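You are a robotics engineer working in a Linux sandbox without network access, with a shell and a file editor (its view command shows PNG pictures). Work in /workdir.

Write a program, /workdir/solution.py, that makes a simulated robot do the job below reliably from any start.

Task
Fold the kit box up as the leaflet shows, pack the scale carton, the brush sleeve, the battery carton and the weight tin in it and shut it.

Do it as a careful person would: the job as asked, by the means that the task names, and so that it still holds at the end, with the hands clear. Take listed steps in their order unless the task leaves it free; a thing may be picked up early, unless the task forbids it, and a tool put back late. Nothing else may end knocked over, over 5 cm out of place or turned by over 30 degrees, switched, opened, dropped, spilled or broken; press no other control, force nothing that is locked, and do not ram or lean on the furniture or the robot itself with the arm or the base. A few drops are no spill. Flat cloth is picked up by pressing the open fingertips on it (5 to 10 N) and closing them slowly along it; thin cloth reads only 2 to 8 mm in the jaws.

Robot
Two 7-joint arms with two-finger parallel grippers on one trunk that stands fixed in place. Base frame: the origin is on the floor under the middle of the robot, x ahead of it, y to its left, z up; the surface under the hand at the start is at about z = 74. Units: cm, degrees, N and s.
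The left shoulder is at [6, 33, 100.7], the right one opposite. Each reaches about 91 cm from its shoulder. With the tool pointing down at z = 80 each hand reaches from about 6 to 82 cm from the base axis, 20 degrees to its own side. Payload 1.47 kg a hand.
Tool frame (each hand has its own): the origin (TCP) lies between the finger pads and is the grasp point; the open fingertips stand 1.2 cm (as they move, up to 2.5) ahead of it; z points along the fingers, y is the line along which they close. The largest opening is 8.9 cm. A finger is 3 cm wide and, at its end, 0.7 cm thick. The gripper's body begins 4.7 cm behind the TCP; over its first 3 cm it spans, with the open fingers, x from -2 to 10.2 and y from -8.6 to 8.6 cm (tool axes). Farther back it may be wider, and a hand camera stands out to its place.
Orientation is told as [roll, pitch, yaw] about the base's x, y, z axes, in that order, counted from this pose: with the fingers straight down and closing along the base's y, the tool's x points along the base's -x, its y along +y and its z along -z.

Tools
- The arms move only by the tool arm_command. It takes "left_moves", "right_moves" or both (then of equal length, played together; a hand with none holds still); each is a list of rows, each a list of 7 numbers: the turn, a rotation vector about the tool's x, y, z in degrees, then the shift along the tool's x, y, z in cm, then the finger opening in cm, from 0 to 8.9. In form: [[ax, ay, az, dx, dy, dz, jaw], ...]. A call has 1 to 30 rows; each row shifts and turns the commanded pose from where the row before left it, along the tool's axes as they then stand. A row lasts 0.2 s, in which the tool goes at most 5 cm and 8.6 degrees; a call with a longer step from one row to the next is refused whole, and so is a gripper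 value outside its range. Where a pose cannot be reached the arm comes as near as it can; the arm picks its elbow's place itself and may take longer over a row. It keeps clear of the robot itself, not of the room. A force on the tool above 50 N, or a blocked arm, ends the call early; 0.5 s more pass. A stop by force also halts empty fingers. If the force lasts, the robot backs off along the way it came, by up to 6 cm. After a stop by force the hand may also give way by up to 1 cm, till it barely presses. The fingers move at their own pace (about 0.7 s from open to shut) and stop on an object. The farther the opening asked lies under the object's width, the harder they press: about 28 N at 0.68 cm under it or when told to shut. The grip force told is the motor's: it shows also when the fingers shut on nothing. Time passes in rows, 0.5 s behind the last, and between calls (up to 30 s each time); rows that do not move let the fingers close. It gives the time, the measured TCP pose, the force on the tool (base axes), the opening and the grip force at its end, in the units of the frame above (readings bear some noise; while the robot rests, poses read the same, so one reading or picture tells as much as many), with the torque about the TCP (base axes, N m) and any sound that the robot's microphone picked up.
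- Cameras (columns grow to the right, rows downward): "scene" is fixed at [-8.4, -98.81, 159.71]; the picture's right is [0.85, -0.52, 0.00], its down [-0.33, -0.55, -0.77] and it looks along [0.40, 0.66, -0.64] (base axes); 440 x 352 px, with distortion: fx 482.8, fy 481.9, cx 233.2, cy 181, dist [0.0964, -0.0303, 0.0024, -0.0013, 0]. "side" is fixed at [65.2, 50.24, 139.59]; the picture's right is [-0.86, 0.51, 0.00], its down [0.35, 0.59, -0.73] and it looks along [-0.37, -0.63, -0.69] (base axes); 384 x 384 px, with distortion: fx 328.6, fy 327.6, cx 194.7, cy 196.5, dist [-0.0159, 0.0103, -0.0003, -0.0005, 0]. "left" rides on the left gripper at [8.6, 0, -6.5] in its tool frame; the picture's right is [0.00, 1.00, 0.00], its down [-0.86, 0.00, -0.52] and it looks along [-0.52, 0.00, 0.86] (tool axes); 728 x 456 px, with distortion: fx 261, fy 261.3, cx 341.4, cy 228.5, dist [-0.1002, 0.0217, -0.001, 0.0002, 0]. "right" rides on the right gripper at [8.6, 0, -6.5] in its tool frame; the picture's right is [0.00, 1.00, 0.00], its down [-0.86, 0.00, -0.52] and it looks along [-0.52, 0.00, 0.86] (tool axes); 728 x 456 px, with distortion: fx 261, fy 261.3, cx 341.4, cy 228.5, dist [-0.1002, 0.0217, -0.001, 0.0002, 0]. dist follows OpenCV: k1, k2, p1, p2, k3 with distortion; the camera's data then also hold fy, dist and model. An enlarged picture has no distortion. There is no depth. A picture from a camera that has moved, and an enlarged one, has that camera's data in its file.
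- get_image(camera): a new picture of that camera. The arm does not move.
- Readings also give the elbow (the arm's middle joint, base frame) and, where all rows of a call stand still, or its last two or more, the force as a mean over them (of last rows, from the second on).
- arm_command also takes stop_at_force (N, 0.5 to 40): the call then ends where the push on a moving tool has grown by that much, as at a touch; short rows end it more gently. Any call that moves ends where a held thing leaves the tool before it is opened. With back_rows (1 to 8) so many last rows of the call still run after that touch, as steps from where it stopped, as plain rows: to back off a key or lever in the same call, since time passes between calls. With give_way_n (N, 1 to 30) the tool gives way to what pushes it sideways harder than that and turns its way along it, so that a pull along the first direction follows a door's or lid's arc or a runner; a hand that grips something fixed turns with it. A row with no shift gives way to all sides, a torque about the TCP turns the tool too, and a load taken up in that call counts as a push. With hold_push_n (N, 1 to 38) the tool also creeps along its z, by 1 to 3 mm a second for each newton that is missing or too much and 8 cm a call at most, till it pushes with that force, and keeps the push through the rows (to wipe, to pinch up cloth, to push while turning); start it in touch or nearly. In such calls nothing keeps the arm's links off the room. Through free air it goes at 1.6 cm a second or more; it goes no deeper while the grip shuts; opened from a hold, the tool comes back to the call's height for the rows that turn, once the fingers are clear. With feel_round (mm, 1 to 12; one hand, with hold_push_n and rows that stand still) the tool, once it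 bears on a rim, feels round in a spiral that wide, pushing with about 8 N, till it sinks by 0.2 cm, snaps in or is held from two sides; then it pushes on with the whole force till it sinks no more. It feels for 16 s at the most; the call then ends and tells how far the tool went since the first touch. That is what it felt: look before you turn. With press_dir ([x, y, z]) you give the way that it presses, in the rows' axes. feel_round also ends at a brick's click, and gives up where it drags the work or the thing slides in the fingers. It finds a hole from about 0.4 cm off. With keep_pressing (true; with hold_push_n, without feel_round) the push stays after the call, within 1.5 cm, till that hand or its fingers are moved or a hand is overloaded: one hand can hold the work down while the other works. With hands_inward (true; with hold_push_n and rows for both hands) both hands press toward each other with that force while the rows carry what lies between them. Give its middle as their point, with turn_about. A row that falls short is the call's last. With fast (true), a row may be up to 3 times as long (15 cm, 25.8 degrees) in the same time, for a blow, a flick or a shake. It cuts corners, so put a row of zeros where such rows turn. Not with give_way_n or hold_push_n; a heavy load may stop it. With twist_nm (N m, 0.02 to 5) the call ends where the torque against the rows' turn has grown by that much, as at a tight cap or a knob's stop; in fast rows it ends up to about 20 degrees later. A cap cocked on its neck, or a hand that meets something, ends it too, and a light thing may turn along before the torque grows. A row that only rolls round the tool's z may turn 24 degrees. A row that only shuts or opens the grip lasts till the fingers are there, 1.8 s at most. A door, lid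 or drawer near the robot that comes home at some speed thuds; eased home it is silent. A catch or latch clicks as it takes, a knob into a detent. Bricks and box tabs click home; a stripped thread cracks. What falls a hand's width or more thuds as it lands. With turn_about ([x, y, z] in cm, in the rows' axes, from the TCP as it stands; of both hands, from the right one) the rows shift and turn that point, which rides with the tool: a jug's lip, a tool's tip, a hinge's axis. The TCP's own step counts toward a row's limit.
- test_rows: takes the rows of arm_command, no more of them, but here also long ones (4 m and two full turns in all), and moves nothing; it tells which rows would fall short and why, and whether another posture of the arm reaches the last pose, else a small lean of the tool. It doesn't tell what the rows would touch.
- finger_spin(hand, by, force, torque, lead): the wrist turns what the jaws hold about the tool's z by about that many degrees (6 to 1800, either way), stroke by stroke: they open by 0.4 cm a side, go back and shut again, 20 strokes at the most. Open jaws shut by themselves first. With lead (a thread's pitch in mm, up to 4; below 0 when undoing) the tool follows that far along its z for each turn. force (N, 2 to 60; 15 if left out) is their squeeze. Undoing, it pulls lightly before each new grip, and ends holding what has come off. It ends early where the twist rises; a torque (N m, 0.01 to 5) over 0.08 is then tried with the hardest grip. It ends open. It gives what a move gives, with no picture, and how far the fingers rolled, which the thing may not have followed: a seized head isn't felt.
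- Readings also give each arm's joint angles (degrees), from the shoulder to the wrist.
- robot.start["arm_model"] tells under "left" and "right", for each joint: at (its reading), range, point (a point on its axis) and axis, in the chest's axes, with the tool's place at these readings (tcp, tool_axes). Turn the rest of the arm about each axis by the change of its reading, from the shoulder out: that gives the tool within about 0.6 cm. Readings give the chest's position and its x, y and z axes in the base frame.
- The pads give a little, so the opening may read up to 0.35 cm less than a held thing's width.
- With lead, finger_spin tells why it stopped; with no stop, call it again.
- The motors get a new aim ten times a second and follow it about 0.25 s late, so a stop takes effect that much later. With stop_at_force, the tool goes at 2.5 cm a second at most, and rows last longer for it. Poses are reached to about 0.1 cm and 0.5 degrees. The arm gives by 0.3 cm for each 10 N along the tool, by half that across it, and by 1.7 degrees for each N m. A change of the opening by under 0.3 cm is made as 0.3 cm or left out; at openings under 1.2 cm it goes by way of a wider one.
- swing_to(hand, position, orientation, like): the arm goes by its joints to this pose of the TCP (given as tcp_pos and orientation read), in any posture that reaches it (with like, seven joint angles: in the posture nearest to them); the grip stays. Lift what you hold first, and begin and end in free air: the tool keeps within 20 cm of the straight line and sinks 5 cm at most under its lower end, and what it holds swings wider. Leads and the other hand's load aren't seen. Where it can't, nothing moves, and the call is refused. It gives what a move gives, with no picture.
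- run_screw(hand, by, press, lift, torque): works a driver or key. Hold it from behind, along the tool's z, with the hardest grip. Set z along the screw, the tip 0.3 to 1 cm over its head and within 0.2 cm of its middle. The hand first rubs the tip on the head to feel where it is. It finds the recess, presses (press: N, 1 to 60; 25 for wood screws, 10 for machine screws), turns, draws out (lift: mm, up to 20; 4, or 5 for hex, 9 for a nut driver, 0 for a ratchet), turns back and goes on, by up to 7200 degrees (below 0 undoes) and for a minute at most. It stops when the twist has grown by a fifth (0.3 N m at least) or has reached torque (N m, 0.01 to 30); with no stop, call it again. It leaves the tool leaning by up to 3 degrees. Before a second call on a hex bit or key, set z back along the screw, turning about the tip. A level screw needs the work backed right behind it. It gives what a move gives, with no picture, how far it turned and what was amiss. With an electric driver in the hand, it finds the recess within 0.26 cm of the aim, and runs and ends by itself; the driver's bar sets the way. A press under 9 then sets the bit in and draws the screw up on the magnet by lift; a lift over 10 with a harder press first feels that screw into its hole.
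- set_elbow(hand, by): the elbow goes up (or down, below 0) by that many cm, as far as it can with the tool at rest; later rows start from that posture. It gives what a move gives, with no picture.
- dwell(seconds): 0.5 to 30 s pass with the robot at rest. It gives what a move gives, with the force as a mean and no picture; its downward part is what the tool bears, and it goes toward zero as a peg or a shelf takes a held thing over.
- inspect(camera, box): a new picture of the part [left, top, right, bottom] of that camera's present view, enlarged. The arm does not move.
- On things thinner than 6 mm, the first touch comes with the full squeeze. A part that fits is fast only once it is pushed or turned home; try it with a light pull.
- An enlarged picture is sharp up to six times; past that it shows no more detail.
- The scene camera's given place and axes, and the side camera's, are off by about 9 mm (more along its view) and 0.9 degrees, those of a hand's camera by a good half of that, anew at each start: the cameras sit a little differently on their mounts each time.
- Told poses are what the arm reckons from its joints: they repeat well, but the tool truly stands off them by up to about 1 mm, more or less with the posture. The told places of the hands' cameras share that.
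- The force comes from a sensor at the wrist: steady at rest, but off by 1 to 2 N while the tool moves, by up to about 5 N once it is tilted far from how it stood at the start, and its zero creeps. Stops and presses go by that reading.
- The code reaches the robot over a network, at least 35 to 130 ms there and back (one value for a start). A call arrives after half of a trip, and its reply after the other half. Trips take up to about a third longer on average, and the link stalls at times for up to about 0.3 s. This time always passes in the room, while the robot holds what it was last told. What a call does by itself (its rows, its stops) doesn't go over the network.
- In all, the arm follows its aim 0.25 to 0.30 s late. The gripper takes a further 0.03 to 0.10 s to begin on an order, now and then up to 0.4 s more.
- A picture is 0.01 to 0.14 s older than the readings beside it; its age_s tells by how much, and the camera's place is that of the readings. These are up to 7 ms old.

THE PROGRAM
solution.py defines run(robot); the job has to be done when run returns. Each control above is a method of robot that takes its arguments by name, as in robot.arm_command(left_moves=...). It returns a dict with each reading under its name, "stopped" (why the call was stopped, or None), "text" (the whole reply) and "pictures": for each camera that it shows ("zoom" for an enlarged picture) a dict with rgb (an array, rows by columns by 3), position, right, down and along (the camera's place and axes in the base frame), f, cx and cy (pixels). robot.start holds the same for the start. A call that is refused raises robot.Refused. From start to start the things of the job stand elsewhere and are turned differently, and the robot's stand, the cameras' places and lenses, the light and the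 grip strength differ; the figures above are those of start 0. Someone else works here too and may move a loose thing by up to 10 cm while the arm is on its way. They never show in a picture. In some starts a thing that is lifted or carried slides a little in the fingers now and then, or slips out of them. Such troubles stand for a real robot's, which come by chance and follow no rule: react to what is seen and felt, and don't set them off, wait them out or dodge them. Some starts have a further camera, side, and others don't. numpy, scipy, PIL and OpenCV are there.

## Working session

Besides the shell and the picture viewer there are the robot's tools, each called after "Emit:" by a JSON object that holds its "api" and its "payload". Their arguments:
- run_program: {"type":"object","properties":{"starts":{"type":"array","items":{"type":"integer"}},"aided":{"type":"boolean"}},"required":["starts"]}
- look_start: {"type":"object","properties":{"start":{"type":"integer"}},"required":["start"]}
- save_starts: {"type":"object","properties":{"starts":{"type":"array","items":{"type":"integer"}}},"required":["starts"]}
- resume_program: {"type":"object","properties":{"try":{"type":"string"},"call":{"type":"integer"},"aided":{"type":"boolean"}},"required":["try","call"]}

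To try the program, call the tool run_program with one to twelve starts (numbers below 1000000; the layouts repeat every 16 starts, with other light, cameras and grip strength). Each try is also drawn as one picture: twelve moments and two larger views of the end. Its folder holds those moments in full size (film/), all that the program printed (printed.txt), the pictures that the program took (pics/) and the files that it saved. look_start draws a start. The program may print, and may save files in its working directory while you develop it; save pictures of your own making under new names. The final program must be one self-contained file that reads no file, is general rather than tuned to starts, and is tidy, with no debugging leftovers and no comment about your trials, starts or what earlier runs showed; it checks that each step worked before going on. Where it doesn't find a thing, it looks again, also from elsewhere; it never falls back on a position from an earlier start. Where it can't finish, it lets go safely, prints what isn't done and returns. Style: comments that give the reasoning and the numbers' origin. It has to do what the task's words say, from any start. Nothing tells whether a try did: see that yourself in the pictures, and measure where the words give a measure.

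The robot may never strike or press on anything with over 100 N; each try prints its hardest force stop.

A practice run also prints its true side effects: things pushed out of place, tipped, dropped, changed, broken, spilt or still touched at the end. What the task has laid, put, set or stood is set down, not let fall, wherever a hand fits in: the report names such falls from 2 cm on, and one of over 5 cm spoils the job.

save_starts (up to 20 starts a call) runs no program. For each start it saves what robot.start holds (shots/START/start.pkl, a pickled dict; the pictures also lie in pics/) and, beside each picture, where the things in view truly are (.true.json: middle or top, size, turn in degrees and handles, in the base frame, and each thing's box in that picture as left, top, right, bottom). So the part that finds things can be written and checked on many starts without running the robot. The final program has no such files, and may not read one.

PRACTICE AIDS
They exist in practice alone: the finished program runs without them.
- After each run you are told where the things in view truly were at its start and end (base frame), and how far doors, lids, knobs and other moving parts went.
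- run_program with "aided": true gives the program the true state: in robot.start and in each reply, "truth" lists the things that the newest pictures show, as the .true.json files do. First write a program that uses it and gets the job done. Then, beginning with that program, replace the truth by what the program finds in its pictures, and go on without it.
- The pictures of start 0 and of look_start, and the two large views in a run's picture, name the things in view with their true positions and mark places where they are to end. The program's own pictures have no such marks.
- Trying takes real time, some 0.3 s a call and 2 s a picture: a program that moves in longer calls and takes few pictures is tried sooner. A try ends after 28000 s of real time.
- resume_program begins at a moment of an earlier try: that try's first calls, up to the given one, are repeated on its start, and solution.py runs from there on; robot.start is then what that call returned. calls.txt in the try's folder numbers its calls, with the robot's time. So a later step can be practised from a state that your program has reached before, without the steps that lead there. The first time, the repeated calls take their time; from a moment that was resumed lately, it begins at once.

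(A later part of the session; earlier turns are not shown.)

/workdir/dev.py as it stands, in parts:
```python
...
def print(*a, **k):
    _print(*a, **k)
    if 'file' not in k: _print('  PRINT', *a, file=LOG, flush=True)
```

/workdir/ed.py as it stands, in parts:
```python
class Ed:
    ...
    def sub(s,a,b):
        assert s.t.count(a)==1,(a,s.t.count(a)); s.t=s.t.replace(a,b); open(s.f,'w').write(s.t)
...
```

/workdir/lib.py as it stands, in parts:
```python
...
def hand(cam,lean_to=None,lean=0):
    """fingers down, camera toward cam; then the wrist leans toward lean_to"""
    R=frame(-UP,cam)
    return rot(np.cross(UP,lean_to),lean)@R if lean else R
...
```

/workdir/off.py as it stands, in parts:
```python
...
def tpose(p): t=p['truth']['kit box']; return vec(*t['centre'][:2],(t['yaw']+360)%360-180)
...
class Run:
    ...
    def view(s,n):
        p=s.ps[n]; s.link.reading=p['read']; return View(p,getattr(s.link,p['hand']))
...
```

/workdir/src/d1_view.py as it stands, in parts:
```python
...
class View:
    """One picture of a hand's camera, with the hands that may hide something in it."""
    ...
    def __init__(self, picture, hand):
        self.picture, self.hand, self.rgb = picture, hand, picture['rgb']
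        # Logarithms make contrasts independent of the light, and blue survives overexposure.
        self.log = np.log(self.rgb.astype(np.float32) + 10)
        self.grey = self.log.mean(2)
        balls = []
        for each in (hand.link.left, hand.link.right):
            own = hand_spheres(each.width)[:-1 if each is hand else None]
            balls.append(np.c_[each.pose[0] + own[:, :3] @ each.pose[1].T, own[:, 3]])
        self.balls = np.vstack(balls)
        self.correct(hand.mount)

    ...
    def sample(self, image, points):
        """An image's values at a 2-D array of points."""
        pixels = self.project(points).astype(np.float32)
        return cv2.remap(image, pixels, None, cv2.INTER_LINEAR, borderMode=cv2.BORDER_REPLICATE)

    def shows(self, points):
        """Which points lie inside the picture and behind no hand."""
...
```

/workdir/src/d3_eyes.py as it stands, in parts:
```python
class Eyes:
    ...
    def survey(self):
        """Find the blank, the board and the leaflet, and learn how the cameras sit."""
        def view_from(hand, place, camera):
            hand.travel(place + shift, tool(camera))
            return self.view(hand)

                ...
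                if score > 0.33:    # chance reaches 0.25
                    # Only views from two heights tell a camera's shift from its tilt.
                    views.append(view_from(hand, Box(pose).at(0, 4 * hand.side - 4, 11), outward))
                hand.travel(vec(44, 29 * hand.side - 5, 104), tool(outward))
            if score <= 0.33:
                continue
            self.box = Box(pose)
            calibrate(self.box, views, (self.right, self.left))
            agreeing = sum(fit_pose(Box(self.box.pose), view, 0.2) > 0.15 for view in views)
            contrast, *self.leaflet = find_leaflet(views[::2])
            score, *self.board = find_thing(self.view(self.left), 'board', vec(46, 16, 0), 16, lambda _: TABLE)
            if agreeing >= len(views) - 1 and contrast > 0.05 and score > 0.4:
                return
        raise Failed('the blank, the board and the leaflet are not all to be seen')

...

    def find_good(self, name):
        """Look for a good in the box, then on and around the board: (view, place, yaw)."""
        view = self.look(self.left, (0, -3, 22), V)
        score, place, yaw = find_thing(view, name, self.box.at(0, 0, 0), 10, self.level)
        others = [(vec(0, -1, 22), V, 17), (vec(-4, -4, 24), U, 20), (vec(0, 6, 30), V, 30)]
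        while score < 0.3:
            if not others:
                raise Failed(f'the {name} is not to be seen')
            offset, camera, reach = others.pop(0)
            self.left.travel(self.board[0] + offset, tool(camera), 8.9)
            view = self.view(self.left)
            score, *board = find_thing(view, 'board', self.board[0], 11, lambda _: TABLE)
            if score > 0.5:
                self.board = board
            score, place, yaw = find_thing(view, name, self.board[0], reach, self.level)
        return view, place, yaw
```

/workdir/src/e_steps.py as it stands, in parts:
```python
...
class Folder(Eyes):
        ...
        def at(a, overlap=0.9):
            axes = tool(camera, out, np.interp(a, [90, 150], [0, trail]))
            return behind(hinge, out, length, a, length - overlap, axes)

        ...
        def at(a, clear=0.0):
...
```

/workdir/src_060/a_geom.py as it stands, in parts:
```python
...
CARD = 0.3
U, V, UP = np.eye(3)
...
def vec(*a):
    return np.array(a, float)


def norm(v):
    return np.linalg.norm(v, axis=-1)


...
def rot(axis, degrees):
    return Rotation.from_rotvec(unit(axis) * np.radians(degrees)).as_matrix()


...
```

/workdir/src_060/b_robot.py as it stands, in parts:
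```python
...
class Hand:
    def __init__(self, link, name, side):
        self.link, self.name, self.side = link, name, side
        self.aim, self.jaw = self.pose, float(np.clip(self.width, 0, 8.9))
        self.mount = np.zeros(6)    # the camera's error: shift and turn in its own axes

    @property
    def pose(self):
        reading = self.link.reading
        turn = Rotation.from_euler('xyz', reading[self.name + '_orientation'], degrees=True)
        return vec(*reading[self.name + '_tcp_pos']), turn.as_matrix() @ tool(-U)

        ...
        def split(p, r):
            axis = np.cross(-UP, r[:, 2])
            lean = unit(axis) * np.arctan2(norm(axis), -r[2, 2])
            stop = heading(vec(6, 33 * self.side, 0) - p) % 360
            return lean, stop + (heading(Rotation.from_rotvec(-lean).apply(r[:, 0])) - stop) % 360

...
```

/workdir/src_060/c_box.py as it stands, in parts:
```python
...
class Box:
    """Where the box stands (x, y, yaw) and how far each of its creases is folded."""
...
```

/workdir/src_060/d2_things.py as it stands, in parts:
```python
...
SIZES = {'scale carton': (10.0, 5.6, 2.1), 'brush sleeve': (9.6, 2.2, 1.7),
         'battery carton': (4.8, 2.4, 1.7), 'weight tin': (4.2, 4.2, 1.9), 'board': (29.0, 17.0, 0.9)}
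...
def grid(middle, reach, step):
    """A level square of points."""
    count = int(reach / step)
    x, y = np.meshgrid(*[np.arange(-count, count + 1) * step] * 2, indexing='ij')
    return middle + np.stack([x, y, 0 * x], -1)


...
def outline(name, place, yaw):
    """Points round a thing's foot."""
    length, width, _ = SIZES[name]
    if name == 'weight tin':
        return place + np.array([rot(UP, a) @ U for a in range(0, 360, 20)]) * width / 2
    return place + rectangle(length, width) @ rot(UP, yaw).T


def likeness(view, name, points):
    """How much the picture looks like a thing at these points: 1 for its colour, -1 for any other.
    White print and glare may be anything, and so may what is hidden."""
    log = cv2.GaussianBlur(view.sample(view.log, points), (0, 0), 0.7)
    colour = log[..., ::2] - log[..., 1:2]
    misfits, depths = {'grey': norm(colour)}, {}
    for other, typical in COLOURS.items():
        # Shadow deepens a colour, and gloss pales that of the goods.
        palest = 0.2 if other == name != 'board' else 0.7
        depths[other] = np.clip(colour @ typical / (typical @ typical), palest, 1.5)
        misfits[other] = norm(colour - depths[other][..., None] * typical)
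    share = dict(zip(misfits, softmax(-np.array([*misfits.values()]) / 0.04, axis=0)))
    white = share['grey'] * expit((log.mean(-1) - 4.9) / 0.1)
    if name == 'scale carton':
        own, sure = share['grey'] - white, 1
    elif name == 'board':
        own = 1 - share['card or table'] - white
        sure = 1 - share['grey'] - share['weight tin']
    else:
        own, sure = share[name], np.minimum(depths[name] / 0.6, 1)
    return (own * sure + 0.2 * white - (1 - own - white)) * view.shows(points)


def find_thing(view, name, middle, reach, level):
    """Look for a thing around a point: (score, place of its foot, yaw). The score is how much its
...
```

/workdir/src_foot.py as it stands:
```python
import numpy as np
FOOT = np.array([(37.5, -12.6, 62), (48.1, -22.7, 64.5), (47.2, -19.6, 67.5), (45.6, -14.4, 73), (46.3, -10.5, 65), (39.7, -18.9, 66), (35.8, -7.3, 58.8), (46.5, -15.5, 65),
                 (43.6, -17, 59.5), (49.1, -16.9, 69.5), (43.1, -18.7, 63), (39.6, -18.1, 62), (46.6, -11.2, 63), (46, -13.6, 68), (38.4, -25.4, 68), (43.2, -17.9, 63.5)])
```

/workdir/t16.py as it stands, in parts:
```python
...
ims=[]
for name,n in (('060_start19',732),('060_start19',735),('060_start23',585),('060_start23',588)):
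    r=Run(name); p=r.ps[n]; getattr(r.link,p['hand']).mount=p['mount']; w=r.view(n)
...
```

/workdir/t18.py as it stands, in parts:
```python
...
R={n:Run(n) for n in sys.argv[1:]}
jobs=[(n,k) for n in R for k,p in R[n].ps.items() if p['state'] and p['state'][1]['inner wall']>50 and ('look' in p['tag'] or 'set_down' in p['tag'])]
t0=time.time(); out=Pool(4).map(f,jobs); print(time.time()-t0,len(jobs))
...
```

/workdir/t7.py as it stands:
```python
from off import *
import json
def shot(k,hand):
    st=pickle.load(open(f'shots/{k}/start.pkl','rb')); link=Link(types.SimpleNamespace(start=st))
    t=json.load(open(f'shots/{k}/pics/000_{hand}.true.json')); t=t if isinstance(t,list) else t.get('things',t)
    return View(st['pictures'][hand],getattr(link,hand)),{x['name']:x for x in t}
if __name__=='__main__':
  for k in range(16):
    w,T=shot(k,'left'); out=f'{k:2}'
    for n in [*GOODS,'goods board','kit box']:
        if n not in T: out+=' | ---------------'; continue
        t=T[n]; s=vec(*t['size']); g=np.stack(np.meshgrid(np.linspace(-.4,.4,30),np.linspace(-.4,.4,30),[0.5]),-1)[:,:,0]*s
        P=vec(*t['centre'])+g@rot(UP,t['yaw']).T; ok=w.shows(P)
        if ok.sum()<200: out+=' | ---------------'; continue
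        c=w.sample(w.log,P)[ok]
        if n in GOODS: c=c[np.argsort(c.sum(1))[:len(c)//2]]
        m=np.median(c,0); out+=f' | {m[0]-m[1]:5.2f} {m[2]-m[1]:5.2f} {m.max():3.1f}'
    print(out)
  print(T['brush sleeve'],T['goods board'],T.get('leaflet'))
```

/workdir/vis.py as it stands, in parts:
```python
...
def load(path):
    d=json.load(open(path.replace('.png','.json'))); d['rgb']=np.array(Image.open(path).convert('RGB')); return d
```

Emit:
{"api": "run_program", "payload": {"starts": [18,20,21], "aided": true}}

```text
start 18: the program ran to its end; ended at 1126 s after 586 calls; force stops 0; side effects: none; picture: runs/062_start18/film.png
truly, at the start (base frame, cm): kit box middle [47.2, -19.6, 74.1], turned -177.0 degrees; scale carton middle [63.4, 15.7, 75.9], turned -93.0 degrees; kit box inside top [47.3, -19.8, 74.3], turned -177.0 degrees; brush sleeve middle [55.4, 16.1, 75.7], turned -93.0 degrees; battery carton middle [49.5, 17.3, 75.7], turned -93.0 degrees; weight tin middle [42.9, 15.7, 75.8], turned -93.0 degrees; kit box right side middle [34.9, -20.3, 74.1], turned to 0.0 degrees (shut 90.0, open 0.0); kit box front wall middle [46.7, -9.3, 74.1], turned to -0.0 degrees (shut 90.0, open 0.0); kit box right front ear middle [34.4, -10.0, 74.1], turned to -0.0 degrees (shut 90.0, open 0.0); kit box back wall middle [47.8, -29.9, 74.1], turned to -0.0 degrees (shut 90.0, open 0.0); kit box wall top middle [46.5, -6.3, 74.1], turned to -0.0 degrees (shut 90.0, open 0.0); kit box right back ear middle [35.5, -30.5, 74.1], turned to 0.0 degrees (shut 90.0, open 0.0); kit box inner wall middle [46.3, -3.4, 74.1], turned to -0.0 degrees (shut 90.0, open 0.0); kit box left side middle [59.5, -18.9, 74.1], turned to 0.0 degrees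 (shut 90.0, open 0.0); goods board middle [53.4, 16.1, 74.4], turned -93.0 degrees; kit box left front ear middle [59.0, -8.7, 74.1], turned to -0.0 degrees (shut 90.0, open 0.0)
truly, at the end (base frame, cm): kit box middle [48.0, -4.5, 74.1], turned 180.0 degrees; scale carton middle [44.2, -4.5, 75.3], turned -90.0 degrees; kit box inside top [48.0, -4.6, 74.3], turned 180.0 degrees; brush sleeve middle [50.0, -4.7, 75.1], turned -90.0 degrees; battery carton middle [53.8, -7.7, 75.1], turned -179.0 degrees; weight tin middle [53.7, -2.7, 75.2], turned 177.0 degrees; kit box right back ear middle [41.3, -11.8, 76.8], turned to 89.6 degrees (shut 90.0, open 0.0); kit box back wall middle [48.0, -12.2, 76.8], turned to 89.4 degrees (shut 90.0, open 0.0); goods board middle [53.4, 16.1, 74.4], turned -93.0 degrees; kit box lid middle [48.0, -5.0, 79.3], turned to 91.5 degrees (shut 90.0, open 0.0); kit box right lid wing middle [38.8, -4.7, 77.3], turned to 90.7 degrees (shut 90.0, open 0.0); kit box left back ear middle [54.7, -11.8, 76.8], turned to 89.6 degrees (shut 90.0, open 0.0); kit box right side middle [38.3, -4.5, 76.8], turned to 89.3 degrees (shut 90.0, open 0.0); kit box wall top middle [48.0, 2.9, 79.5], turned to 89.9 degrees (shut 90.0, open 0.0); kit box right front ear middle [41.3, 2.9, 76.8], turned to 89.6 degrees (shut 90.0, open 0.0); kit box front wall middle [48.0, 3.2, 76.8], turned to 89.5 degrees (shut 90.0, open 0.0)
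truly, parts that move: kit box right side turns from 90 (shut) to 0 (open) degrees: 0 at the start, 0 to 144.7 on the way, 89.3 at the end; kit box front wall turns from 90 (shut) to 0 (open) degrees: -0 at the start, -0 to 90.5 on the way, 89.5 at the end; kit box right front ear turns from 90 (shut) to 0 (open) degrees: -0 at the start, -23.7 to 139.8 on the way, 89.6 at the end; kit box back wall turns from 90 (shut) to 0 (open) degrees: -0 at the start, -0.9 to 89.5 on the way, 89.4 at the end; kit box wall top turns from 90 (shut) to 0 (open) degrees: -0 at the start, -0 to 90.9 on the way, 89.9 at the end; kit box right back ear turns from 90 (shut) to 0 (open) degrees: 0 at the start, -23.7 to 144.8 on the way, 89.6 at the end; kit box inner wall turns from 90 (shut) to 0 (open) degrees: -0 at the start, -2.1 to 120.7 on the way, 89.3 at the end; kit box left side turns from 90 (shut) to 0 (open) degrees: 0 at the start, 0 to 140.5 on the way, 89.3 at the end
The box is folded, packed and shut.

start 20: the program ran to its end; ended at 1168 s after 607 calls; force stops 1, the hardest at 50 N; side effects: none; picture: runs/062_start20/film.png
truly, at the start (base frame, cm): kit box middle [46.3, -10.5, 74.1], turned 176.0 degrees; scale carton middle [60.2, 17.2, 75.9], turned -97.0 degrees; kit box inside top [46.3, -10.6, 74.3], turned 176.0 degrees; brush sleeve middle [52.2, 18.2, 75.7], turned -97.0 degrees; battery carton middle [46.4, 19.9, 75.7], turned -97.0 degrees; weight tin middle [39.7, 18.7, 75.8], turned -97.0 degrees; goods board middle [50.2, 18.4, 74.4], turned -97.0 degrees; kit box right side middle [34.0, -9.6, 74.1], turned to 0.0 degrees (shut 90.0, open 0.0); kit box right back ear middle [33.4, -19.9, 74.1], turned to 0.0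 degrees (shut 90.0, open 0.0); kit box back wall middle [45.6, -20.8, 74.1], turned to -0.0 degrees (shut 90.0, open 0.0); kit box right front ear middle [34.7, 0.6, 74.1], turned to -0.0 degrees (shut 90.0, open 0.0); kit box inner wall middle [47.4, 5.8, 74.1], turned to -0.0 degrees (shut 90.0, open 0.0); kit box front wall middle [47.0, -0.2, 74.1], turned to -0.0 degrees (shut 90.0, open 0.0); kit box wall top middle [47.2, 2.8, 74.1], turned to -0.0 degrees (shut 90.0, open 0.0); kit box right lid wing middle [33.8, -30.1, 74.1], turned to 0.0 degrees (shut 90.0, open 0.0); kit box lid middle [45.0, -30.5, 74.1], turned to 0.0 degrees (shut 90.0, open 0.0)
truly, at the end (base frame, cm): kit box middle [46.6, -0.9, 74.1], turned 176.0 degrees; scale carton middle [42.9, -1.2, 75.3], turned -95.0 degrees; kit box inside top [46.6, -1.1, 74.3], turned 176.0 degrees; brush sleeve middle [48.6, -1.3, 75.1], turned -94.0 degrees; battery carton middle [52.4, -4.4, 75.1], turned 175.0 degrees; weight tin middle [52.0, 0.6, 75.2], turned 168.0 degrees; goods board middle [50.2, 18.4, 74.4], turned -97.0 degrees; kit box right back ear middle [39.4, -7.8, 76.8], turned to 89.6 degrees (shut 90.0, open 0.0); kit box wall top middle [47.2, 6.4, 79.5], turned to 87.7 degrees (shut 90.0, open 0.0); kit box back wall middle [46.1, -8.6, 76.8], turned to 89.5 degrees (shut 90.0, open 0.0); kit box right front ear middle [40.4, 6.9, 76.8], turned to 89.6 degrees (shut 90.0, open 0.0); kit box front wall middle [47.2, 6.7, 76.8], turned to 89.5 degrees (shut 90.0, open 0.0); kit box inner wall middle [47.1, 6.0, 76.9], turned to 91.5 degrees (shut 90.0, open 0.0); kit box lid flap middle [47.1, 5.7, 77.0], turned to 88.7 degrees (shut 90.0, open 0.0); kit box left back ear middle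 [52.8, -8.8, 76.8], turned to 89.6 degrees (shut 90.0, open 0.0); kit box lid middle [46.6, -1.5, 79.3], turned to 91.4 degrees (shut 90.0, open 0.0)
truly, parts that move: kit box right side turns from 90 (shut) to 0 (open) degrees: 0 at the start, 0 to 145.2 on the way, 89.3 at the end; kit box right back ear turns from 90 (shut) to 0 (open) degrees: 0 at the start, -25 to 146 on the way, 89.6 at the end; kit box back wall turns from 90 (shut) to 0 (open) degrees: -0 at the start, -1.2 to 89.7 on the way, 89.5 at the end; kit box right front ear turns from 90 (shut) to 0 (open) degrees: -0 at the start, -25 to 140 on the way, 89.6 at the end; kit box inner wall turns from 90 (shut) to 0 (open) degrees: -0 at the start, -2 to 123.9 on the way, 91.5 at the end; kit box front wall turns from 90 (shut) to 0 (open) degrees: -0 at the start, -0 to 90.5 on the way, 89.5 at the end; kit box wall top turns from 90 (shut) to 0 (open) degrees: -0 at the start, -0 to 89.7 on the way, 87.7 at the end; kit box right lid wing turns from 90 (shut) to 0 (open) degrees: 0 at the start, 0 to 152.3 on the way, 90.9 at the end
Trying again: stopped in row 9 (left hand): the force on the tool passed its limit at 50 N (the readings are from after the stop); the commanded pose is now the measured one
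The box is folded, packed and shut.

start 21: the program ran to its end; ended at 909 s after 459 calls; force stops 0; side effects: none; picture: runs/062_start21/film.png
truly, at the start (base frame, cm): kit box middle [39.7, -18.9, 74.1], turned 173.0 degrees; scale carton middle [56.1, 9.9, 75.9], turned -100.0 degrees; kit box inside top [39.7, -19.0, 74.3], turned 173.0 degrees; brush sleeve middle [48.3, 11.3, 75.7], turned -100.0 degrees; battery carton middle [42.5, 13.4, 75.7], turned -100.0 degrees; weight tin middle [35.8, 12.5, 75.8], turned -100.0 degrees; goods board middle [46.3, 11.7, 74.4], turned -100.0 degrees; kit box back wall middle [38.4, -29.1, 74.1], turned to -0.0 degrees (shut 90.0, open 0.0); kit box left side middle [51.9, -20.4, 74.1], turned to 0.0 degrees (shut 90.0, open 0.0); kit box left back ear middle [50.7, -30.5, 74.1], turned to 0.0 degrees (shut 90.0, open 0.0); kit box inner wall middle [41.7, -2.7, 74.1], turned to -0.0 degrees (shut 90.0, open 0.0); kit box front wall middle [40.9, -8.6, 74.1], turned to -0.0 degrees (shut 90.0, open 0.0); kit box lid middle [37.3, -38.8, 74.1], turned to 0.0 degrees (shut 90.0, open 0.0); kit box left front ear middle [53.1, -10.2, 74.1], turned to -0.0 degrees (shut 90.0, open 0.0); kit box left lid wing middle [48.4, -40.5, 74.1], turned to 0.0 degrees (shut 90.0, open 0.0); kit box right side middle [27.5, -17.4, 74.1], turned to -0.0 degrees (shut 90.0, open 0.0)
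truly, at the end (base frame, cm): kit box middle [44.6, -9.7, 74.1], turned 178.0 degrees; scale carton middle [56.1, 9.9, 75.9], turned -100.0 degrees; kit box inside top [44.6, -9.8, 74.3], turned 178.0 degrees; brush sleeve middle [48.3, 11.3, 75.7], turned -100.0 degrees; battery carton middle [42.5, 13.4, 75.7], turned -100.0 degrees; weight tin middle [35.8, 12.5, 75.8], turned -100.0 degrees; kit box lid flap middle [43.9, -31.5, 88.8], turned to 70.8 degrees (shut 90.0, open 0.0); kit box right lid wing middle [34.9, -25.6, 83.7], turned to 90.7 degrees (shut 90.0, open 0.0); kit box lid middle [44.1, -27.0, 82.0], turned to 4.9 degrees (shut 90.0, open 0.0); kit box left lid wing middle [53.3, -26.2, 83.7], turned to 88.7 degrees (shut 90.0, open 0.0); kit box right back ear middle [37.6, -16.9, 76.8], turned to 86.5 degrees (shut 90.0, open 0.0); kit box back wall middle [44.3, -19.5, 75.7], turned to 36.3 degrees (shut 90.0, open 0.0); kit box left back ear middle [51.1, -17.4, 76.8], turned to 86.0 degrees (shut 90.0, open 0.0); kit box right side middle [34.9, -9.3, 76.8], turned to 89.2 degrees (shut 90.0, open 0.0); goods board middle [46.3, 11.7, 74.4], turned -100.0 degrees; kit box wall top middle [44.9, -2.3, 79.5], turned to 88.8 degrees (shut 90.0, open 0.0)
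truly, parts that move: kit box back wall turns from 90 (shut) to 0 (open) degrees: -0 at the start, -1.4 to 36.3 on the way, 36.3 at the end; kit box left side turns from 90 (shut) to 0 (open) degrees: 0 at the start, 0 to 140.2 on the way, 89.2 at the end; kit box left back ear turns from 90 (shut) to 0 (open) degrees: 0 at the start, -11.5 to 146 on the way, 86 at the end; kit box inner wall turns from 90 (shut) to 0 (open) degrees: -0 at the start, -1.5 to 122.6 on the way, 90.4 at the end; kit box front wall turns from 90 (shut) to 0 (open) degrees: -0 at the start, -0 to 90.5 on the way, 89.5 at the end; kit box lid turns from 90 (shut) to 0 (open) degrees: 0 at the start, -2.2 to 17.6 on the way, 4.9 at the end; kit box left front ear turns from 90 (shut) to 0 (open) degrees: -0 at the start, -11.6 to 138.4 on the way, 89.6 at the end; kit box left lid wing turns from 90 (shut) to 0 (open) degrees: 0 at the start, 0 to 148.6 on the way, 88.7 at the end
Stopped because the scale carton is not to be seen. Not done: pack the scale carton; pack the brush sleeve; pack the battery carton; pack the weight tin; shut the lid
```

```bash
cd /workdir; python3 rep.py 062; tail -32 runs/062_start21/log.txt | grep "thing\|see"; python3 - <<'E'
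import pickle,glob,numpy as np
from PIL import Image
fs=sorted(glob.glob(f'runs/062_start21/p*.pkl'))[-4:]; print(fs)
I=[pickle.load(open(f,'rb'))['rgb'] for f in fs]
Image.fromarray(np.vstack([np.hstack(I[:2]),np.hstack(I[2:])])).save('v/m.png')
E
```

```text
== runs/062_start18
  33 survey 47.2,-19.7,3.2 leaflet [np.float64(69.0), np.float64(0.06)] mounts -0.3,-0.3,0.3,-0.1,0.3,-0.0 -0.0,-0.0,-1.3,-0.1,-0.0,-0.3
  579 gap -1
  579 PRINT The box is folded, packed and shut.
  see min [0.12, 0.15, 0.18, 0.19] Fmax (39, 269, 'draw_tray')
   ns84/86 fs81/84 fs81/80 fbe86/86 ns85/83 nbe86/86 fs82/82 ffe81/82 ns83/83 nfe81/83 nw87/91 fw86/88 f71/70 bw38/-0
   sc-0.53 sc0.69 sc0.63 sc0.80 sc0.55 br-0.06 br0.86 br0.68 br0.70 br0.85 ba0.14 ba0.53 ba0.55 ba0.74 ba0.64 we0.13 we0.82 we0.54 we0.87 we0.96
== runs/062_start20
  33 survey 46.3,-10.5,-4.1 leaflet [np.float64(66.0), np.float64(0.020000000000000018)] mounts 0.1,0.1,0.4,0.2,-0.3,0.3 0.3,0.6,0.7,-0.1,-0.3,-0.1
  247 t522 roll_front_wall L(3.5 6.8 6.1) F(-1 -1 3) w3.84 fw=89 wt=15 iw=108 nfe=89 fside=83 ffe=89 box=45.4,-12,-2 STOP row 19 (left hand): the held thing left the tool
  429 t870 push_lid R(-3.6 -26.9 9.2) F(-0 -1 0) w0.0 wt=88 lid=1 flap=78 box=46,-1.7,-1 STOP row 9 (left hand): the force on the tool passed its limit at 50 N (the readings
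  429 PRINT Trying again: stopped in row 9 (left hand): the force on the tool passed its limit at 50 N (the readings are from after the stop); the commanded
  600 gap -1
  600 PRINT The box is folded, packed and shut.
  see min [0.16, 0.18, 0.18, 0.19] Fmax (40, 271, 'draw_tray')
   ns85/86 fs83/84 fs79/80 fbe85/85 ns83/83 nbe87/86 fs80/81 ffe81/82 ns86/85 nfe84/83 nw88/91 fw86/89 f70/70 bw33/-0
   sc-0.49 sc0.56 sc0.52 sc0.67 sc0.39 br-0.12 br0.62 br0.52 br0.54 br0.66 ba0.10 ba0.40 ba0.23 ba0.70 ba0.49 we0.11 we0.81 we0.50 we0.64 we0.97
== runs/062_start21
  33 survey 39.7,-18.9,-7.1 leaflet [np.float64(68.5), np.float64(0.12)] mounts 0.4,-0.3,0.4,0.3,0.1,0.2 -0.1,0.3,-0.8,-0.1,-0.1,0.5
  247 t515 roll_front_wall L(3.5 6.7 6.5) F(2 -0 0) w3.8 fw=89 wt=13 iw=101 nfe=90 fside=81 ffe=89 box=44.3,-20.2,-2 STOP row 19 (left hand): the held thing left the tool
  452 PRINT Stopped because the scale carton is not to be seen. Not done: pack the scale carton; pack the brush sleeve; pack the battery carton; pack the we
  see min [0.14, 0.19, 0.21, 0.22] Fmax (40, 270, 'draw_tray')
   ns84/86 fs83/83 fs81/80 fbe86/86 ns82/83 nbe86/86 fs81/82 ffe80/82 ns84/83 nfe81/83 nw89/91 fw88/89 f72/70 bw34/-0
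   sc-0.54 sc0.17 sc0.28 sc0.13
  see 443 0.19 err 0.1,-0.1,-0.0
  thing scale carton -0.54 err -11.1,-8.7 -2
  thing board 0.75 err 0.0,0.1 -0
  thing scale carton 0.17 err 0.4,0.0 -0
  thing board 0.71 err 0.2,0.0 -0
  thing scale carton 0.28 err 0.5,0.1 1
  thing board 0.72 err 0.0,0.0 -0
  thing scale carton 0.13 err 0.2,-0.1 4
  PRINT Stopped because the scale carton is not to be seen. Not done: pack the scale carton; pack the brush sleeve; pack the battery carton; pack the weight tin; shut the lid
['runs/062_start21/p0443.pkl', 'runs/062_start21/p0446.pkl', 'runs/062_start21/p0449.pkl', 'runs/062_start21/p0452.pkl']
```

View /workdir/v/m.png

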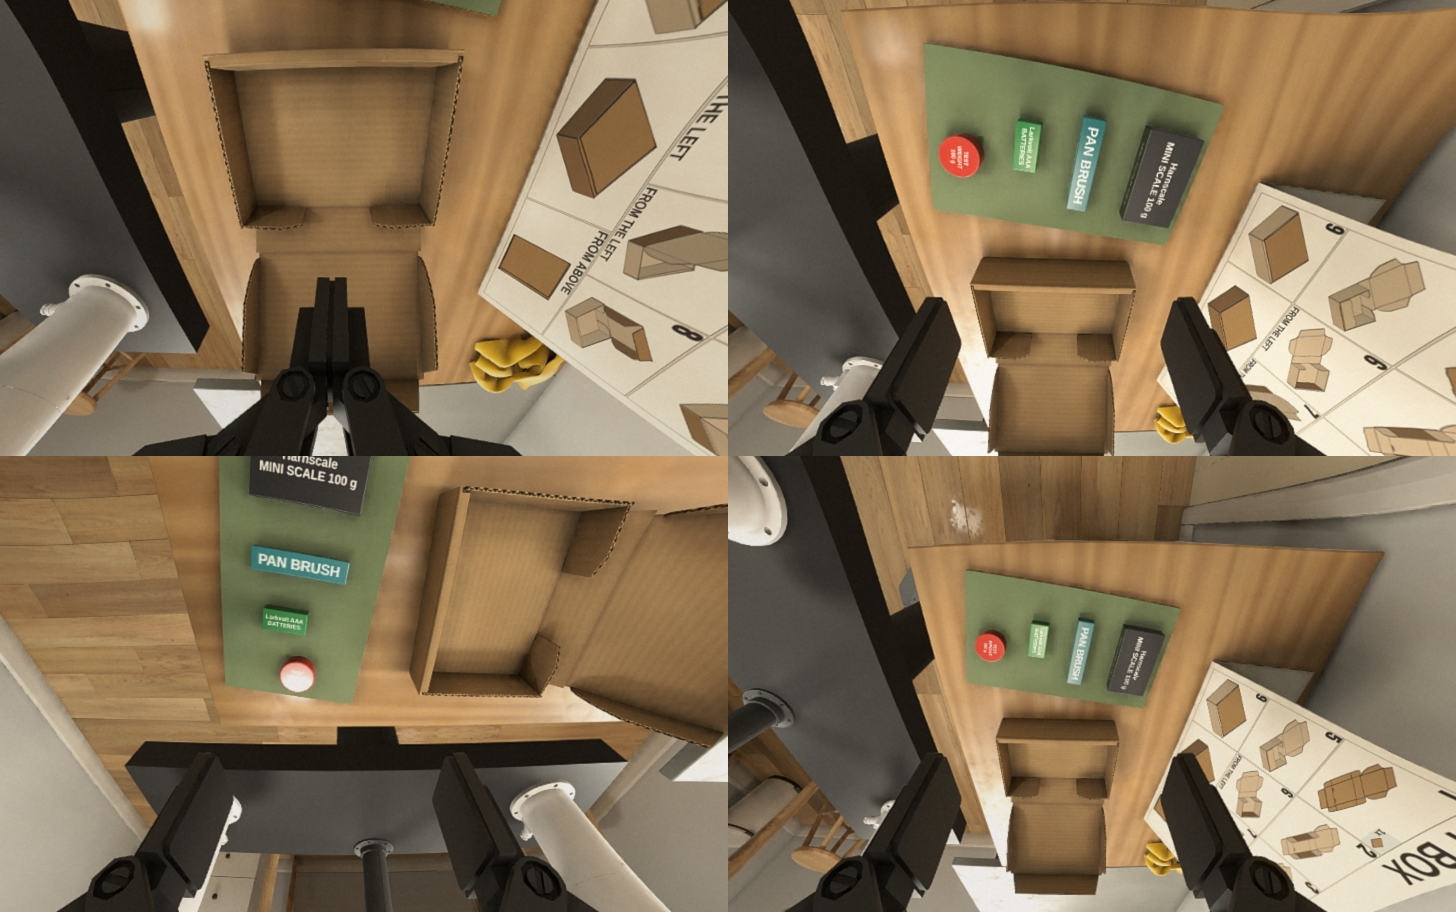

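```bash
cd /workdir; sed -n '/^409 /,/^452 /p' runs/062_start20/log.txt | sed 's/:[0-9]* / /; s/  */ /g' | cut -c1-130 | grep -v "F(-\?0 -\?[01] -\?[01]) w[0-9.]*$"; ls shots | tr '\n' ' '; ls shots/3; cat t11.py | head -40
```

```text
411 t839 hold L(3.3 8.2 7.8) F(-10 3 35) w0.0 box=45.8,-2.1,-1
412 t840 hold L(3.3 8.3 7.8) F(-3 -0 35) w0.0
415 t842 view get_image
 see 415 0.25 err 0.0,-0.1,0.3
416 t846 raise_back_wall R(-2.0 -30.2 11.2) F(1 -0 -1) w6.0
417 t847 raise_back_wall R(-2.0 -30.2 11.1) F(1 -0 -1) w6.0
418 t848 raise_back_wall R(-2.0 -28.6 5.3) F(1 -0 -0) w6.0
419 t851 raise_back_wall R(-2.0 -28.4 4.5) F(1 0 -0) w1.48
420 t852 raise_back_wall R(-2.0 -28.4 4.5) F(2 -0 1) w0.32 flap=75
421 t856 raise_back_wall R(-2.0 -16.8 19.8) F(-2 -2 -0) w0.32 iw=91 lid=14 flap=67 box=45.9,-2.1,-1/1
422 t860 raise_back_wall dwell L(3.1 8.5 7.8) F(-2 1 35) w0.0 lid=13
423 t862 raise_back_wall R(-2.0 -24.6 13.2) F(2 1 -1) w0.32 lid=3 flap=71 box=45.9,-2.1,-1
424 t863 raise_back_wall R(-2.0 -24.6 13.2) F(0 -0 -0) w4.0 lid=0 flap=70
425 t864 raise_back_wall R(-2.0 -23.9 18.1) F(1 -1 -0) w4.0
426 t865 push_lid R(-3.5 -29.9 12.9) F(1 0 -0) w0.0
428 t868 push_lid R(-3.5 -29.8 3.9) F(1 -1 -0) w0.0 lid=-2 flap=85
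429 t870 push_lid R(-3.6 -26.9 9.2) F(-0 -1 0) w0.0 wt=88 lid=1 flap=78 box=46,-1.7,-1 STOP row 9 (left hand): the force on the to
 PRINT Trying again stopped in row 9 (left hand): the force on the tool passed its limit at 50 N (the readings are from after the 
430 t870 attempt R(-3.6 -26.8 12.2) F(0 -1 -0) w0.0 flap=72
431 t872 attempt R(-3.6 -26.9 22.0) F(1 -0 -0) w0.0 flap=70 fbe=85
432 t874 look R(-0.0 -22.1 22.0) F(1 -0 -0) w0.0
434 t875 view get_image
 see 434 0.16 err 0.0,-0.0,0.2
435 t878 raise_back_wall R(-2.0 -30.2 11.2) F(1 -0 -0) w6.0 lid=0
436 t879 raise_back_wall R(-2.0 -30.1 11.2) F(1 -0 -1) w6.0
437 t880 raise_back_wall R(-2.0 -28.5 5.3) F(1 -0 -1) w6.0 lid=-1
438 t881 raise_back_wall R(-1.9 -28.3 4.5) F(1 -0 -0) w1.51 lid=-3 flap=69 box=46,-1.8,-1
439 t882 raise_back_wall R(-1.9 -28.3 4.4) F(1 1 -0) w0.27 flap=70 box=46,-2.2,-1
440 t886 raise_back_wall R(-1.9 -16.7 19.7) F(-0 -2 0) w0.27 lid=10 flap=62 box=46.1,-2,-1/3
441 t890 raise_back_wall dwell L(3.1 8.2 8.0) F(-0 0 4) w0.0
442 t892 raise_back_wall R(-1.9 -24.6 13.2) F(-0 -0 0) w0.32 lid=2 flap=68 box=46,-2.1,-1/3
443 t893 raise_back_wall R(-1.9 -24.6 13.2) F(0 -0 0) w4.0 lid=0 box=46,-2.1,-1
445 t895 push_lid R(-3.5 -29.8 12.9) F(1 -1 0) w0.0
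447 t898 push_lid R(-3.4 -29.8 4.0) F(1 -1 0) w0.0 lid=-2 flap=91 box=46.1,-2.1,-1
448 t904 push_lid R(-3.5 -7.9 19.2) F(0 -1 -0) w0.0 lid=10 flap=70 box=46.3,-0.8,-2
449 t906 push_lid R(-3.4 -5.2 18.6) F(1 -2 0) w0.0 lid=15
450 t916 raise_back_wall dwell L(3.2 8.1 8.3) F(-1 1 9) w0.0
451 t918 raise_back_wall R(-3.5 -24.3 12.1) F(1 -1 0) w0.0 lid=0 flap=83
452 t920 raise_back_wall R(-3.5 -24.2 18.2) F(0 -0 0) w0.0 flap=70
0 1 10 11 12 13 14 15 2 3 4 5 6 7 8 9 pics
start.pkl
from t7 import *
from src_foot import FOOT
for k in range(16):
    w,T=shot(k,'left'); w2,T2=shot(k,'right'); T={**T2,**T}; out=f'{k:2}'
    for name in [*GOODS,'board']:
        t=T.get(name if name!='board' else 'goods board')
        if not t: out+=' | -'; continue
        c=vec(*t['centre']); s,pl,yaw=find_thing(w,name,vec(45,17,0),20,lambda q:74.9-0.9*(name=='board'))
        out+=f' | {s:5.2f} {pl[0]-c[0]:4.1f} {pl[1]-c[1]:4.1f}'+(f' {(yaw-t["yaw"]+90*(name!="board"))%180-90:2.0f}' if name!='weight tin' else '')
    c,x,sl=find_leaflet([w,w2]); print(out,f'| {c:.2f} {x-10*sl:.1f} {sl:.2f} ({FOOT[k][2]})')
```

```bash
cd /workdir; cat t7.py | head -30; cat t9.py | head -30
```

```text
from off import *
import json
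def shot(k,hand):
    st=pickle.load(open(f'shots/{k}/start.pkl','rb')); link=Link(types.SimpleNamespace(start=st))
    t=json.load(open(f'shots/{k}/pics/000_{hand}.true.json')); t=t if isinstance(t,list) else t.get('things',t)
    return View(st['pictures'][hand],getattr(link,hand)),{x['name']:x for x in t}
if __name__=='__main__':
  for k in range(16):
    w,T=shot(k,'left'); out=f'{k:2}'
    for n in [*GOODS,'goods board','kit box']:
        if n not in T: out+=' | ---------------'; continue
        t=T[n]; s=vec(*t['size']); g=np.stack(np.meshgrid(np.linspace(-.4,.4,30),np.linspace(-.4,.4,30),[0.5]),-1)[:,:,0]*s
        P=vec(*t['centre'])+g@rot(UP,t['yaw']).T; ok=w.shows(P)
        if ok.sum()<200: out+=' | ---------------'; continue
        c=w.sample(w.log,P)[ok]
        if n in GOODS: c=c[np.argsort(c.sum(1))[:len(c)//2]]
        m=np.median(c,0); out+=f' | {m[0]-m[1]:5.2f} {m[2]-m[1]:5.2f} {m.max():3.1f}'
    print(out)
  print(T['brush sleeve'],T['goods board'],T.get('leaflet'))
from t7 import *
r=Run(sys.argv[1]); r.calib(); tiles=[]
for a in sys.argv[2:]:
    n,k=a.split(':'); name=list(GOODS)[int(k)]; p=r.ps[int(n)]; w=r.view(int(n)); t=p['truth'][name]; c=vec(*t['centre']); h=SIZES[name][2]
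    P=grid(c+UP*h/2,7.5,0.0625); im=w.sample(w.rgb,P); L=likeness(w,name,P); L=np.repeat((L*127+128).astype(np.uint8)[...,None],3,2)
    o=((outline(name,c,t['yaw'])-c)[:,1::-1]+7.5)*16
    for q in o: cv2.circle(L,(int(q[0]),int(q[1])),1,(255,0,0),-1); cv2.circle(im,(int(q[0]),int(q[1])),1,(255,255,0),-1)
    tiles.append(np.vstack([im,L]))
Image.fromarray(np.hstack(tiles)).save('v/m.png')
```

Emit:
{"api": "save_starts", "payload": {"starts": [100,101,102,103,104,105,106,107,108,109,110,111,112,113,114,115,116,117,118,119]}}

```text
shots/100: start.pkl, pics/000_scene.true.json, pics/000_right.true.json, pics/000_left.true.json, pics/000_side.true.json
shots/101: start.pkl, pics/000_scene.true.json, pics/000_right.true.json, pics/000_left.true.json, pics/000_side.true.json
shots/102: start.pkl, pics/000_scene.true.json, pics/000_right.true.json, pics/000_left.true.json, pics/000_side.true.json
shots/103: start.pkl, pics/000_scene.true.json, pics/000_right.true.json, pics/000_left.true.json, pics/000_side.true.json
shots/104: start.pkl, pics/000_scene.true.json, pics/000_right.true.json, pics/000_left.true.json, pics/000_side.true.json
shots/105: start.pkl, pics/000_scene.true.json, pics/000_right.true.json, pics/000_left.true.json, pics/000_side.true.json
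shots/106: start.pkl, pics/000_scene.true.json, pics/000_right.true.json, pics/000_left.true.json, pics/000_side.true.json
shots/107: start.pkl, pics/000_scene.true.json, pics/000_right.true.json, pics/000_left.true.json, pics/000_side.true.json
shots/108: start.pkl, pics/000_scene.true.json, pics/000_right.true.json, pics/000_left.true.json, pics/000_side.true.json
shots/109: start.pkl, pics/000_scene.true.json, pics/000_right.true.json, pics/000_left.true.json, pics/000_side.true.json
shots/110: start.pkl, pics/000_scene.true.json, pics/000_right.true.json, pics/000_left.true.json, pics/000_side.true.json
shots/111: start.pkl, pics/000_scene.true.json, pics/000_right.true.json, pics/000_left.true.json, pics/000_side.true.json
shots/112: start.pkl, pics/000_scene.true.json, pics/000_right.true.json, pics/000_left.true.json, pics/000_side.true.json
shots/113: start.pkl, pics/000_scene.true.json, pics/000_right.true.json, pics/000_left.true.json, pics/000_side.true.json
shots/114: start.pkl, pics/000_scene.true.json, pics/000_right.true.json, pics/000_left.true.json, pics/000_side.true.json
shots/115: start.pkl, pics/000_scene.true.json, pics/000_right.true.json, pics/000_left.true.json, pics/000_side.true.json
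shots/116: start.pkl, pics/000_scene.true.json, pics/000_right.true.json, pics/000_left.true.json, pics/000_side.true.json
shots/117: start.pkl, pics/000_scene.true.json, pics/000_right.true.json, pics/000_left.true.json, pics/000_side.true.json
shots/118: start.pkl, pics/000_scene.true.json, pics/000_right.true.json, pics/000_left.true.json, pics/000_side.true.json
shots/119: start.pkl, pics/000_scene.true.json, pics/000_right.true.json, pics/000_left.true.json, pics/000_side.true.json
```

```bash
cd /workdir; cat > t19.py <<'E'
from t7 import shot
from off import *
N=['scale carton','brush sleeve','battery carton','weight tin','goods board','kit box']
def cols(w,T):
    out=[]
    for n in N:
        if n not in T: out.append([np.nan]*3); continue
        t=T[n]; s=vec(*t['size']); g=np.stack(np.meshgrid(np.linspace(-.4,.4,30),np.linspace(-.4,.4,30),[0.5]),-1)[:,:,0]*s
        P=vec(*t['centre'])+g@rot(UP,t['yaw']).T; ok=w.shows(P)
        if ok.sum()<200: out.append([np.nan]*3); continue
        c=w.sample(w.log,P)[ok]
        if n in SIZES: c=c[np.argsort(c.sum(1))[:len(c)//2]]
        m=np.median(c,0); out.append([m[0]-m[1],m[2]-m[1],m[1]])
    return out
R=[]
for k in [*range(16),*range(100,120)]:
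    w,T=shot(k,'left'); w2,T2=shot(k,'right'); R.append(cols(w,{**T2,**T}))
r=Run('062_start21'); p=r.ps[446]; R.append(cols(r.view(446),p['truth']))
R=np.array(R); np.save('cols.npy',R)
print('mean',np.nanmean(R,0).round(2).tolist()); print('sd',np.nanstd(R,0).round(3).tolist()); print('last',R[-1].round(2).tolist()); print(np.isnan(R[:,:,0]).sum(0))
for ref in (4,5):
    D=R-R[:,ref:ref+1]; print('ref',N[ref],np.nanstd(D,0).round(3).tolist())
print(np.sort(R[:,0,1]).round(2)); print(np.sort(R[:,0,2]).round(2))
E
python3 t19.py
```

```text
mean [[0.02, 0.0, 4.28], [-0.41, -0.01, 4.93], [-0.51, -0.41, 5.03], [0.7, -0.14, 4.67], [-0.11, -0.26, 4.88], [0.19, -0.29, 5.14]]
sd [[0.027, 0.036, 0.108], [0.099, 0.079, 0.121], [0.172, 0.085, 0.159], [0.228, 0.05, 0.246], [0.031, 0.035, 0.094], [0.026, 0.04, 0.091]]
last [[0.06, -0.08, 4.33], [-0.34, -0.07, 4.98], [-0.37, -0.45, 5.1], [0.98, -0.25, 4.47], [-0.06, -0.34, 4.88], [0.24, -0.4, 4.94]]
[0 0 0 0 8 2]
ref goods board [[0.014, 0.011, 0.066], [0.09, 0.064, 0.086], [0.163, 0.096, 0.137], [0.226, 0.039, 0.236], [0.0, 0.0, 0.0], [0.011, 0.011, 0.057]]
ref kit box [[0.006, 0.011, 0.077], [0.084, 0.066, 0.106], [0.139, 0.076, 0.104], [0.226, 0.036, 0.231], [0.011, 0.011, 0.057], [0.0, 0.0, 0.0]]
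[-0.08 -0.08 -0.05 -0.04 -0.04 -0.03 -0.03 -0.03 -0.02 -0.02 -0.02 -0.02 -0.01 -0.01 -0.01 -0.   -0.   -0.    0.    0.    0.    0.01  0.01  0.01  0.02  0.02  0.02  0.02  0.03  0.04  0.04  0.05  0.05
  0.06  0.06  0.06  0.08]
[3.92 4.16 4.16 4.16 4.17 4.17 4.19 4.19 4.2  4.21 4.22 4.24 4.25 4.25 4.25 4.26 4.28 4.28 4.29 4.29 4.29 4.3  4.3  4.32 4.33 4.33 4.33 4.34 4.34 4.36 4.38 4.39 4.4  4.42 4.43 4.48 4.51]
```

```bash
cd /workdir; python3 - <<'E'
from ed import Ed
e=Ed('b_robot.py')
e.sub("""in its own axes
""","""in its own axes
        self.cast = np.zeros(3, np.float32)     # its colour cast, as logarithms
""")
e=Ed('d1_view.py')
e.sub("self.log = np.log(self.rgb.astype(np.float32) + 10)","self.log = np.log(self.rgb.astype(np.float32) + 10) - hand.cast")
e=Ed('d2_things.py')
e.sub('''def likeness(view''','''def balance(box, views):
    """Learn a camera's colour cast from its views of the blank: plain card has the same colour
    wherever the scale carton is a pure grey."""
    floor = box.at(grid(UP * CARD, 7, 0.5))
    log = np.median([view.sample(view.log, floor) for view in views], axis=(0, 1, 2))
    views[0].hand.cast += log - log[1] - vec(0.17, 0, -0.29)


def likeness(view''')
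e=Ed('d3_eyes.py')
e.sub("""            agreeing = sum""","""            balance(self.box, [view for view in views if view.hand is self.left])
            agreeing = sum""")
E
cat > t20.py <<'E'
from t7 import shot
from off import *
import off
from multiprocessing import Pool
G=['scale carton','brush sleeve','battery carton','weight tin']
for a in sys.argv[1:]: exec(a)
def one(name):
    out=[]
    if isinstance(name,int):
        w,T=shot(name,'left'); w2,T2=shot(name,'right'); T={**T2,**T}
        if 'kit box' not in T or 'goods board' not in T: return out
        b=Box(tpose({'truth':T}))
        if w.shows(b.at(grid(UP*CARD,7,.5))).mean()<.7: return out
        balance(b,[w]); w=View(w.picture,w.hand); items=[(0,'shot',w,T)]
    else:
        r=Run(name); ns=[n for n,p in r.ps.items() if p['tag'].startswith('view_from') and p['hand']=='left']
        balance(Box(tpose(r.ps[ns[0]])),[r.view(n) for n in ns]); items=[]
        for n,p in r.ps.items():
            if p['hand']=='left' and any(k in p['tag'] for k in ('find_good','pick','set_down')):
                r.link.left.mount=p['mount']; items.append((n,p['tag'].replace(' pack','').split()[0],r.view(n),p['truth']))
    for n,tag,w,T in items:
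        for g in G:
            if g not in T: continue
            t=T[g]; c=vec(*t['centre']); foot=c[2]-SIZES[g][2]/2
            if w.shows(outline(g,c,t['yaw'])).mean()<.6 and norm(c-w.hand.pose[0])>9: continue
            if tag=='look' and foot>74.6 or tag=='find_good' and foot<74.6: continue
            if tag in('pick','set_down') and norm((c-w.eye)[:2])>11: continue
            s,pl,yaw=find_thing(w,g,c+(1.3,-1.7,0),8,lambda q:foot); out.append((g,tag,str(name)[-3:],n,s,norm((pl-c)[:2])))
    return out
res=sum(Pool(2).map(one,[*range(16),*range(100,120),'060_start19','060_start23','061_start17','062_start18','062_start20','062_start21'],1),[])
for g in G:
    for tag in ('shot','find_good','pick','set_down','look'):
        x=sorted((o[4],o[2],o[3],o[5]) for o in res if o[0]==g and o[1]==tag)
        if x: print(g[:5],tag,len(x),'med %.2f'%np.median([a[0] for a in x]),'maxerr %.1f'%max(a[3] for a in x),' '.join('%.2f(%s:%d)'%a[:3] for a in x[:3]))
E
time OMP_NUM_THREADS=1 python3 t20.py
```

```text
scale shot 23 med 0.57 maxerr 1.0 0.38(116:0) 0.45(105:0) 0.45(9:0)
scale find_good 7 med 0.67 maxerr 0.4 0.49(t20:466) 0.52(t21:452) 0.55(t21:446)
scale pick 5 med 0.61 maxerr 0.2 0.41(t20:470) 0.60(t18:449) 0.61(t17:449)
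scale set_down 10 med 0.68 maxerr 0.5 0.51(t20:504) 0.62(t20:478) 0.62(t19:637)
scale look 35 med 0.51 maxerr 0.2 0.29(t20:486) 0.29(t20:515) 0.29(t20:538)
brush shot 23 med 0.88 maxerr 0.9 0.81(112:0) 0.86(0:0) 0.86(105:0)
brush find_good 13 med 0.82 maxerr 0.2 0.40(t19:599) 0.40(t19:625) 0.48(t21:452)
brush pick 5 med 0.60 maxerr 0.2 0.47(t20:496) 0.60(t19:629) 0.60(t17:475)
brush look 25 med 0.76 maxerr 0.2 0.60(t19:645) 0.61(t20:515) 0.61(t20:541)
batte shot 23 med 0.97 maxerr 0.9 0.72(112:0) 0.80(6:0) 0.95(0:0)
batte find_good 18 med 0.67 maxerr 0.2 0.19(t21:452) 0.21(t20:466) 0.22(t20:492)
batte pick 9 med 0.57 maxerr 0.1 0.07(t20:522) 0.26(t19:655) 0.32(t17:501)
batte set_down 5 med 0.49 maxerr 1.3 0.48(t18:535) 0.49(t19:689) 0.49(t17:535)
batte look 15 med 0.58 maxerr 0.3 0.46(t20:538) 0.47(t20:564) 0.50(t20:541)
weigh shot 23 med 0.88 maxerr 1.0 0.26(6:0) 0.28(0:0) 0.44(13:0)
weigh find_good 23 med 0.82 maxerr 0.3 0.27(t21:449) 0.77(t21:446) 0.77(t21:452)
weigh pick 6 med 0.67 maxerr 0.3 0.49(t20:548) 0.56(t18:527) 0.65(t23:534)
weigh set_down 5 med 0.87 maxerr 0.2 0.76(t20:556) 0.83(t19:689) 0.87(t18:535)
weigh look 5 med 0.97 maxerr 0.2 0.95(t20:564) 0.96(t18:543) 0.97(t23:550)
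real	0m24.424s
user	0m42.901s
sys	0m0.990s
```

```bash
cd /workdir; cat > t9.py <<'E'
from off import *
G=['scale carton','brush sleeve','battery carton','weight tin']; tiles=[]
for a in sys.argv[1:]:
    name,n,k=a.split(':'); r=Run(name); ns=[n for n,p in r.ps.items() if p['tag'].startswith('view_from') and p['hand']=='left']
    balance(Box(tpose(r.ps[ns[0]])),[r.view(n) for n in ns]); name=G[int(k)]; p=r.ps[int(n)]; r.link.left.mount=p['mount']; w=r.view(int(n)); t=p['truth'][name]; c=vec(*t['centre']); h=SIZES[name][2]
    P=grid(c+UP*h/2,7,0.0625); im=w.sample(w.rgb,P); L=likeness(w,name,P); L=np.repeat((L*127+128).astype(np.uint8)[...,None],3,2)
    q=w.sample(w.log,grid(c+UP*h/2,1,.1)).reshape(-1,3); q=q[np.argsort(q.sum(1))]; print(a,[(x-x[1]*vec(1,0,1)).round(2).tolist() for x in (q[:100].mean(0),q[170:270].mean(0),q[-100:].mean(0))])
    o=((outline(name,c,t['yaw'])-c)[:,1::-1]+7)*16
    for q in o: cv2.circle(L,(int(q[0]),int(q[1])),1,(255,0,0),-1)
    tiles.append(np.vstack([im,L]))
Image.fromarray(np.hstack(tiles)).save('v/m.png')
E
python3 t9.py 062_start20:466:2 062_start20:522:2 062_start21:452:2 062_start21:449:3 062_start20:486:0 060_start19:599:1
```

```text
062_start20:466:2 [[-0.25, 5.3, -0.29], [-0.12, 5.48, -0.19], [-0.06, 5.57, -0.13]]
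062_start20:522:2 [[-0.13, 5.21, -0.21], [-0.02, 5.51, -0.1], [0.0, 5.57, -0.03]]
062_start21:452:2 [[-0.24, 5.21, -0.29], [-0.13, 5.37, -0.19], [-0.1, 5.45, -0.12]]
062_start21:449:3 [[0.1, 5.36, -0.02], [-0.01, 5.48, 0.03], [-0.02, 5.49, 0.04]]
062_start20:486:0 [[0.03, 5.07, -0.07], [0.03, 5.31, -0.06], [0.02, 5.52, -0.05]]
060_start19:599:1 [[-0.13, 5.11, -0.04], [-0.04, 5.42, -0.03], [-0.02, 5.52, -0.02]]
```

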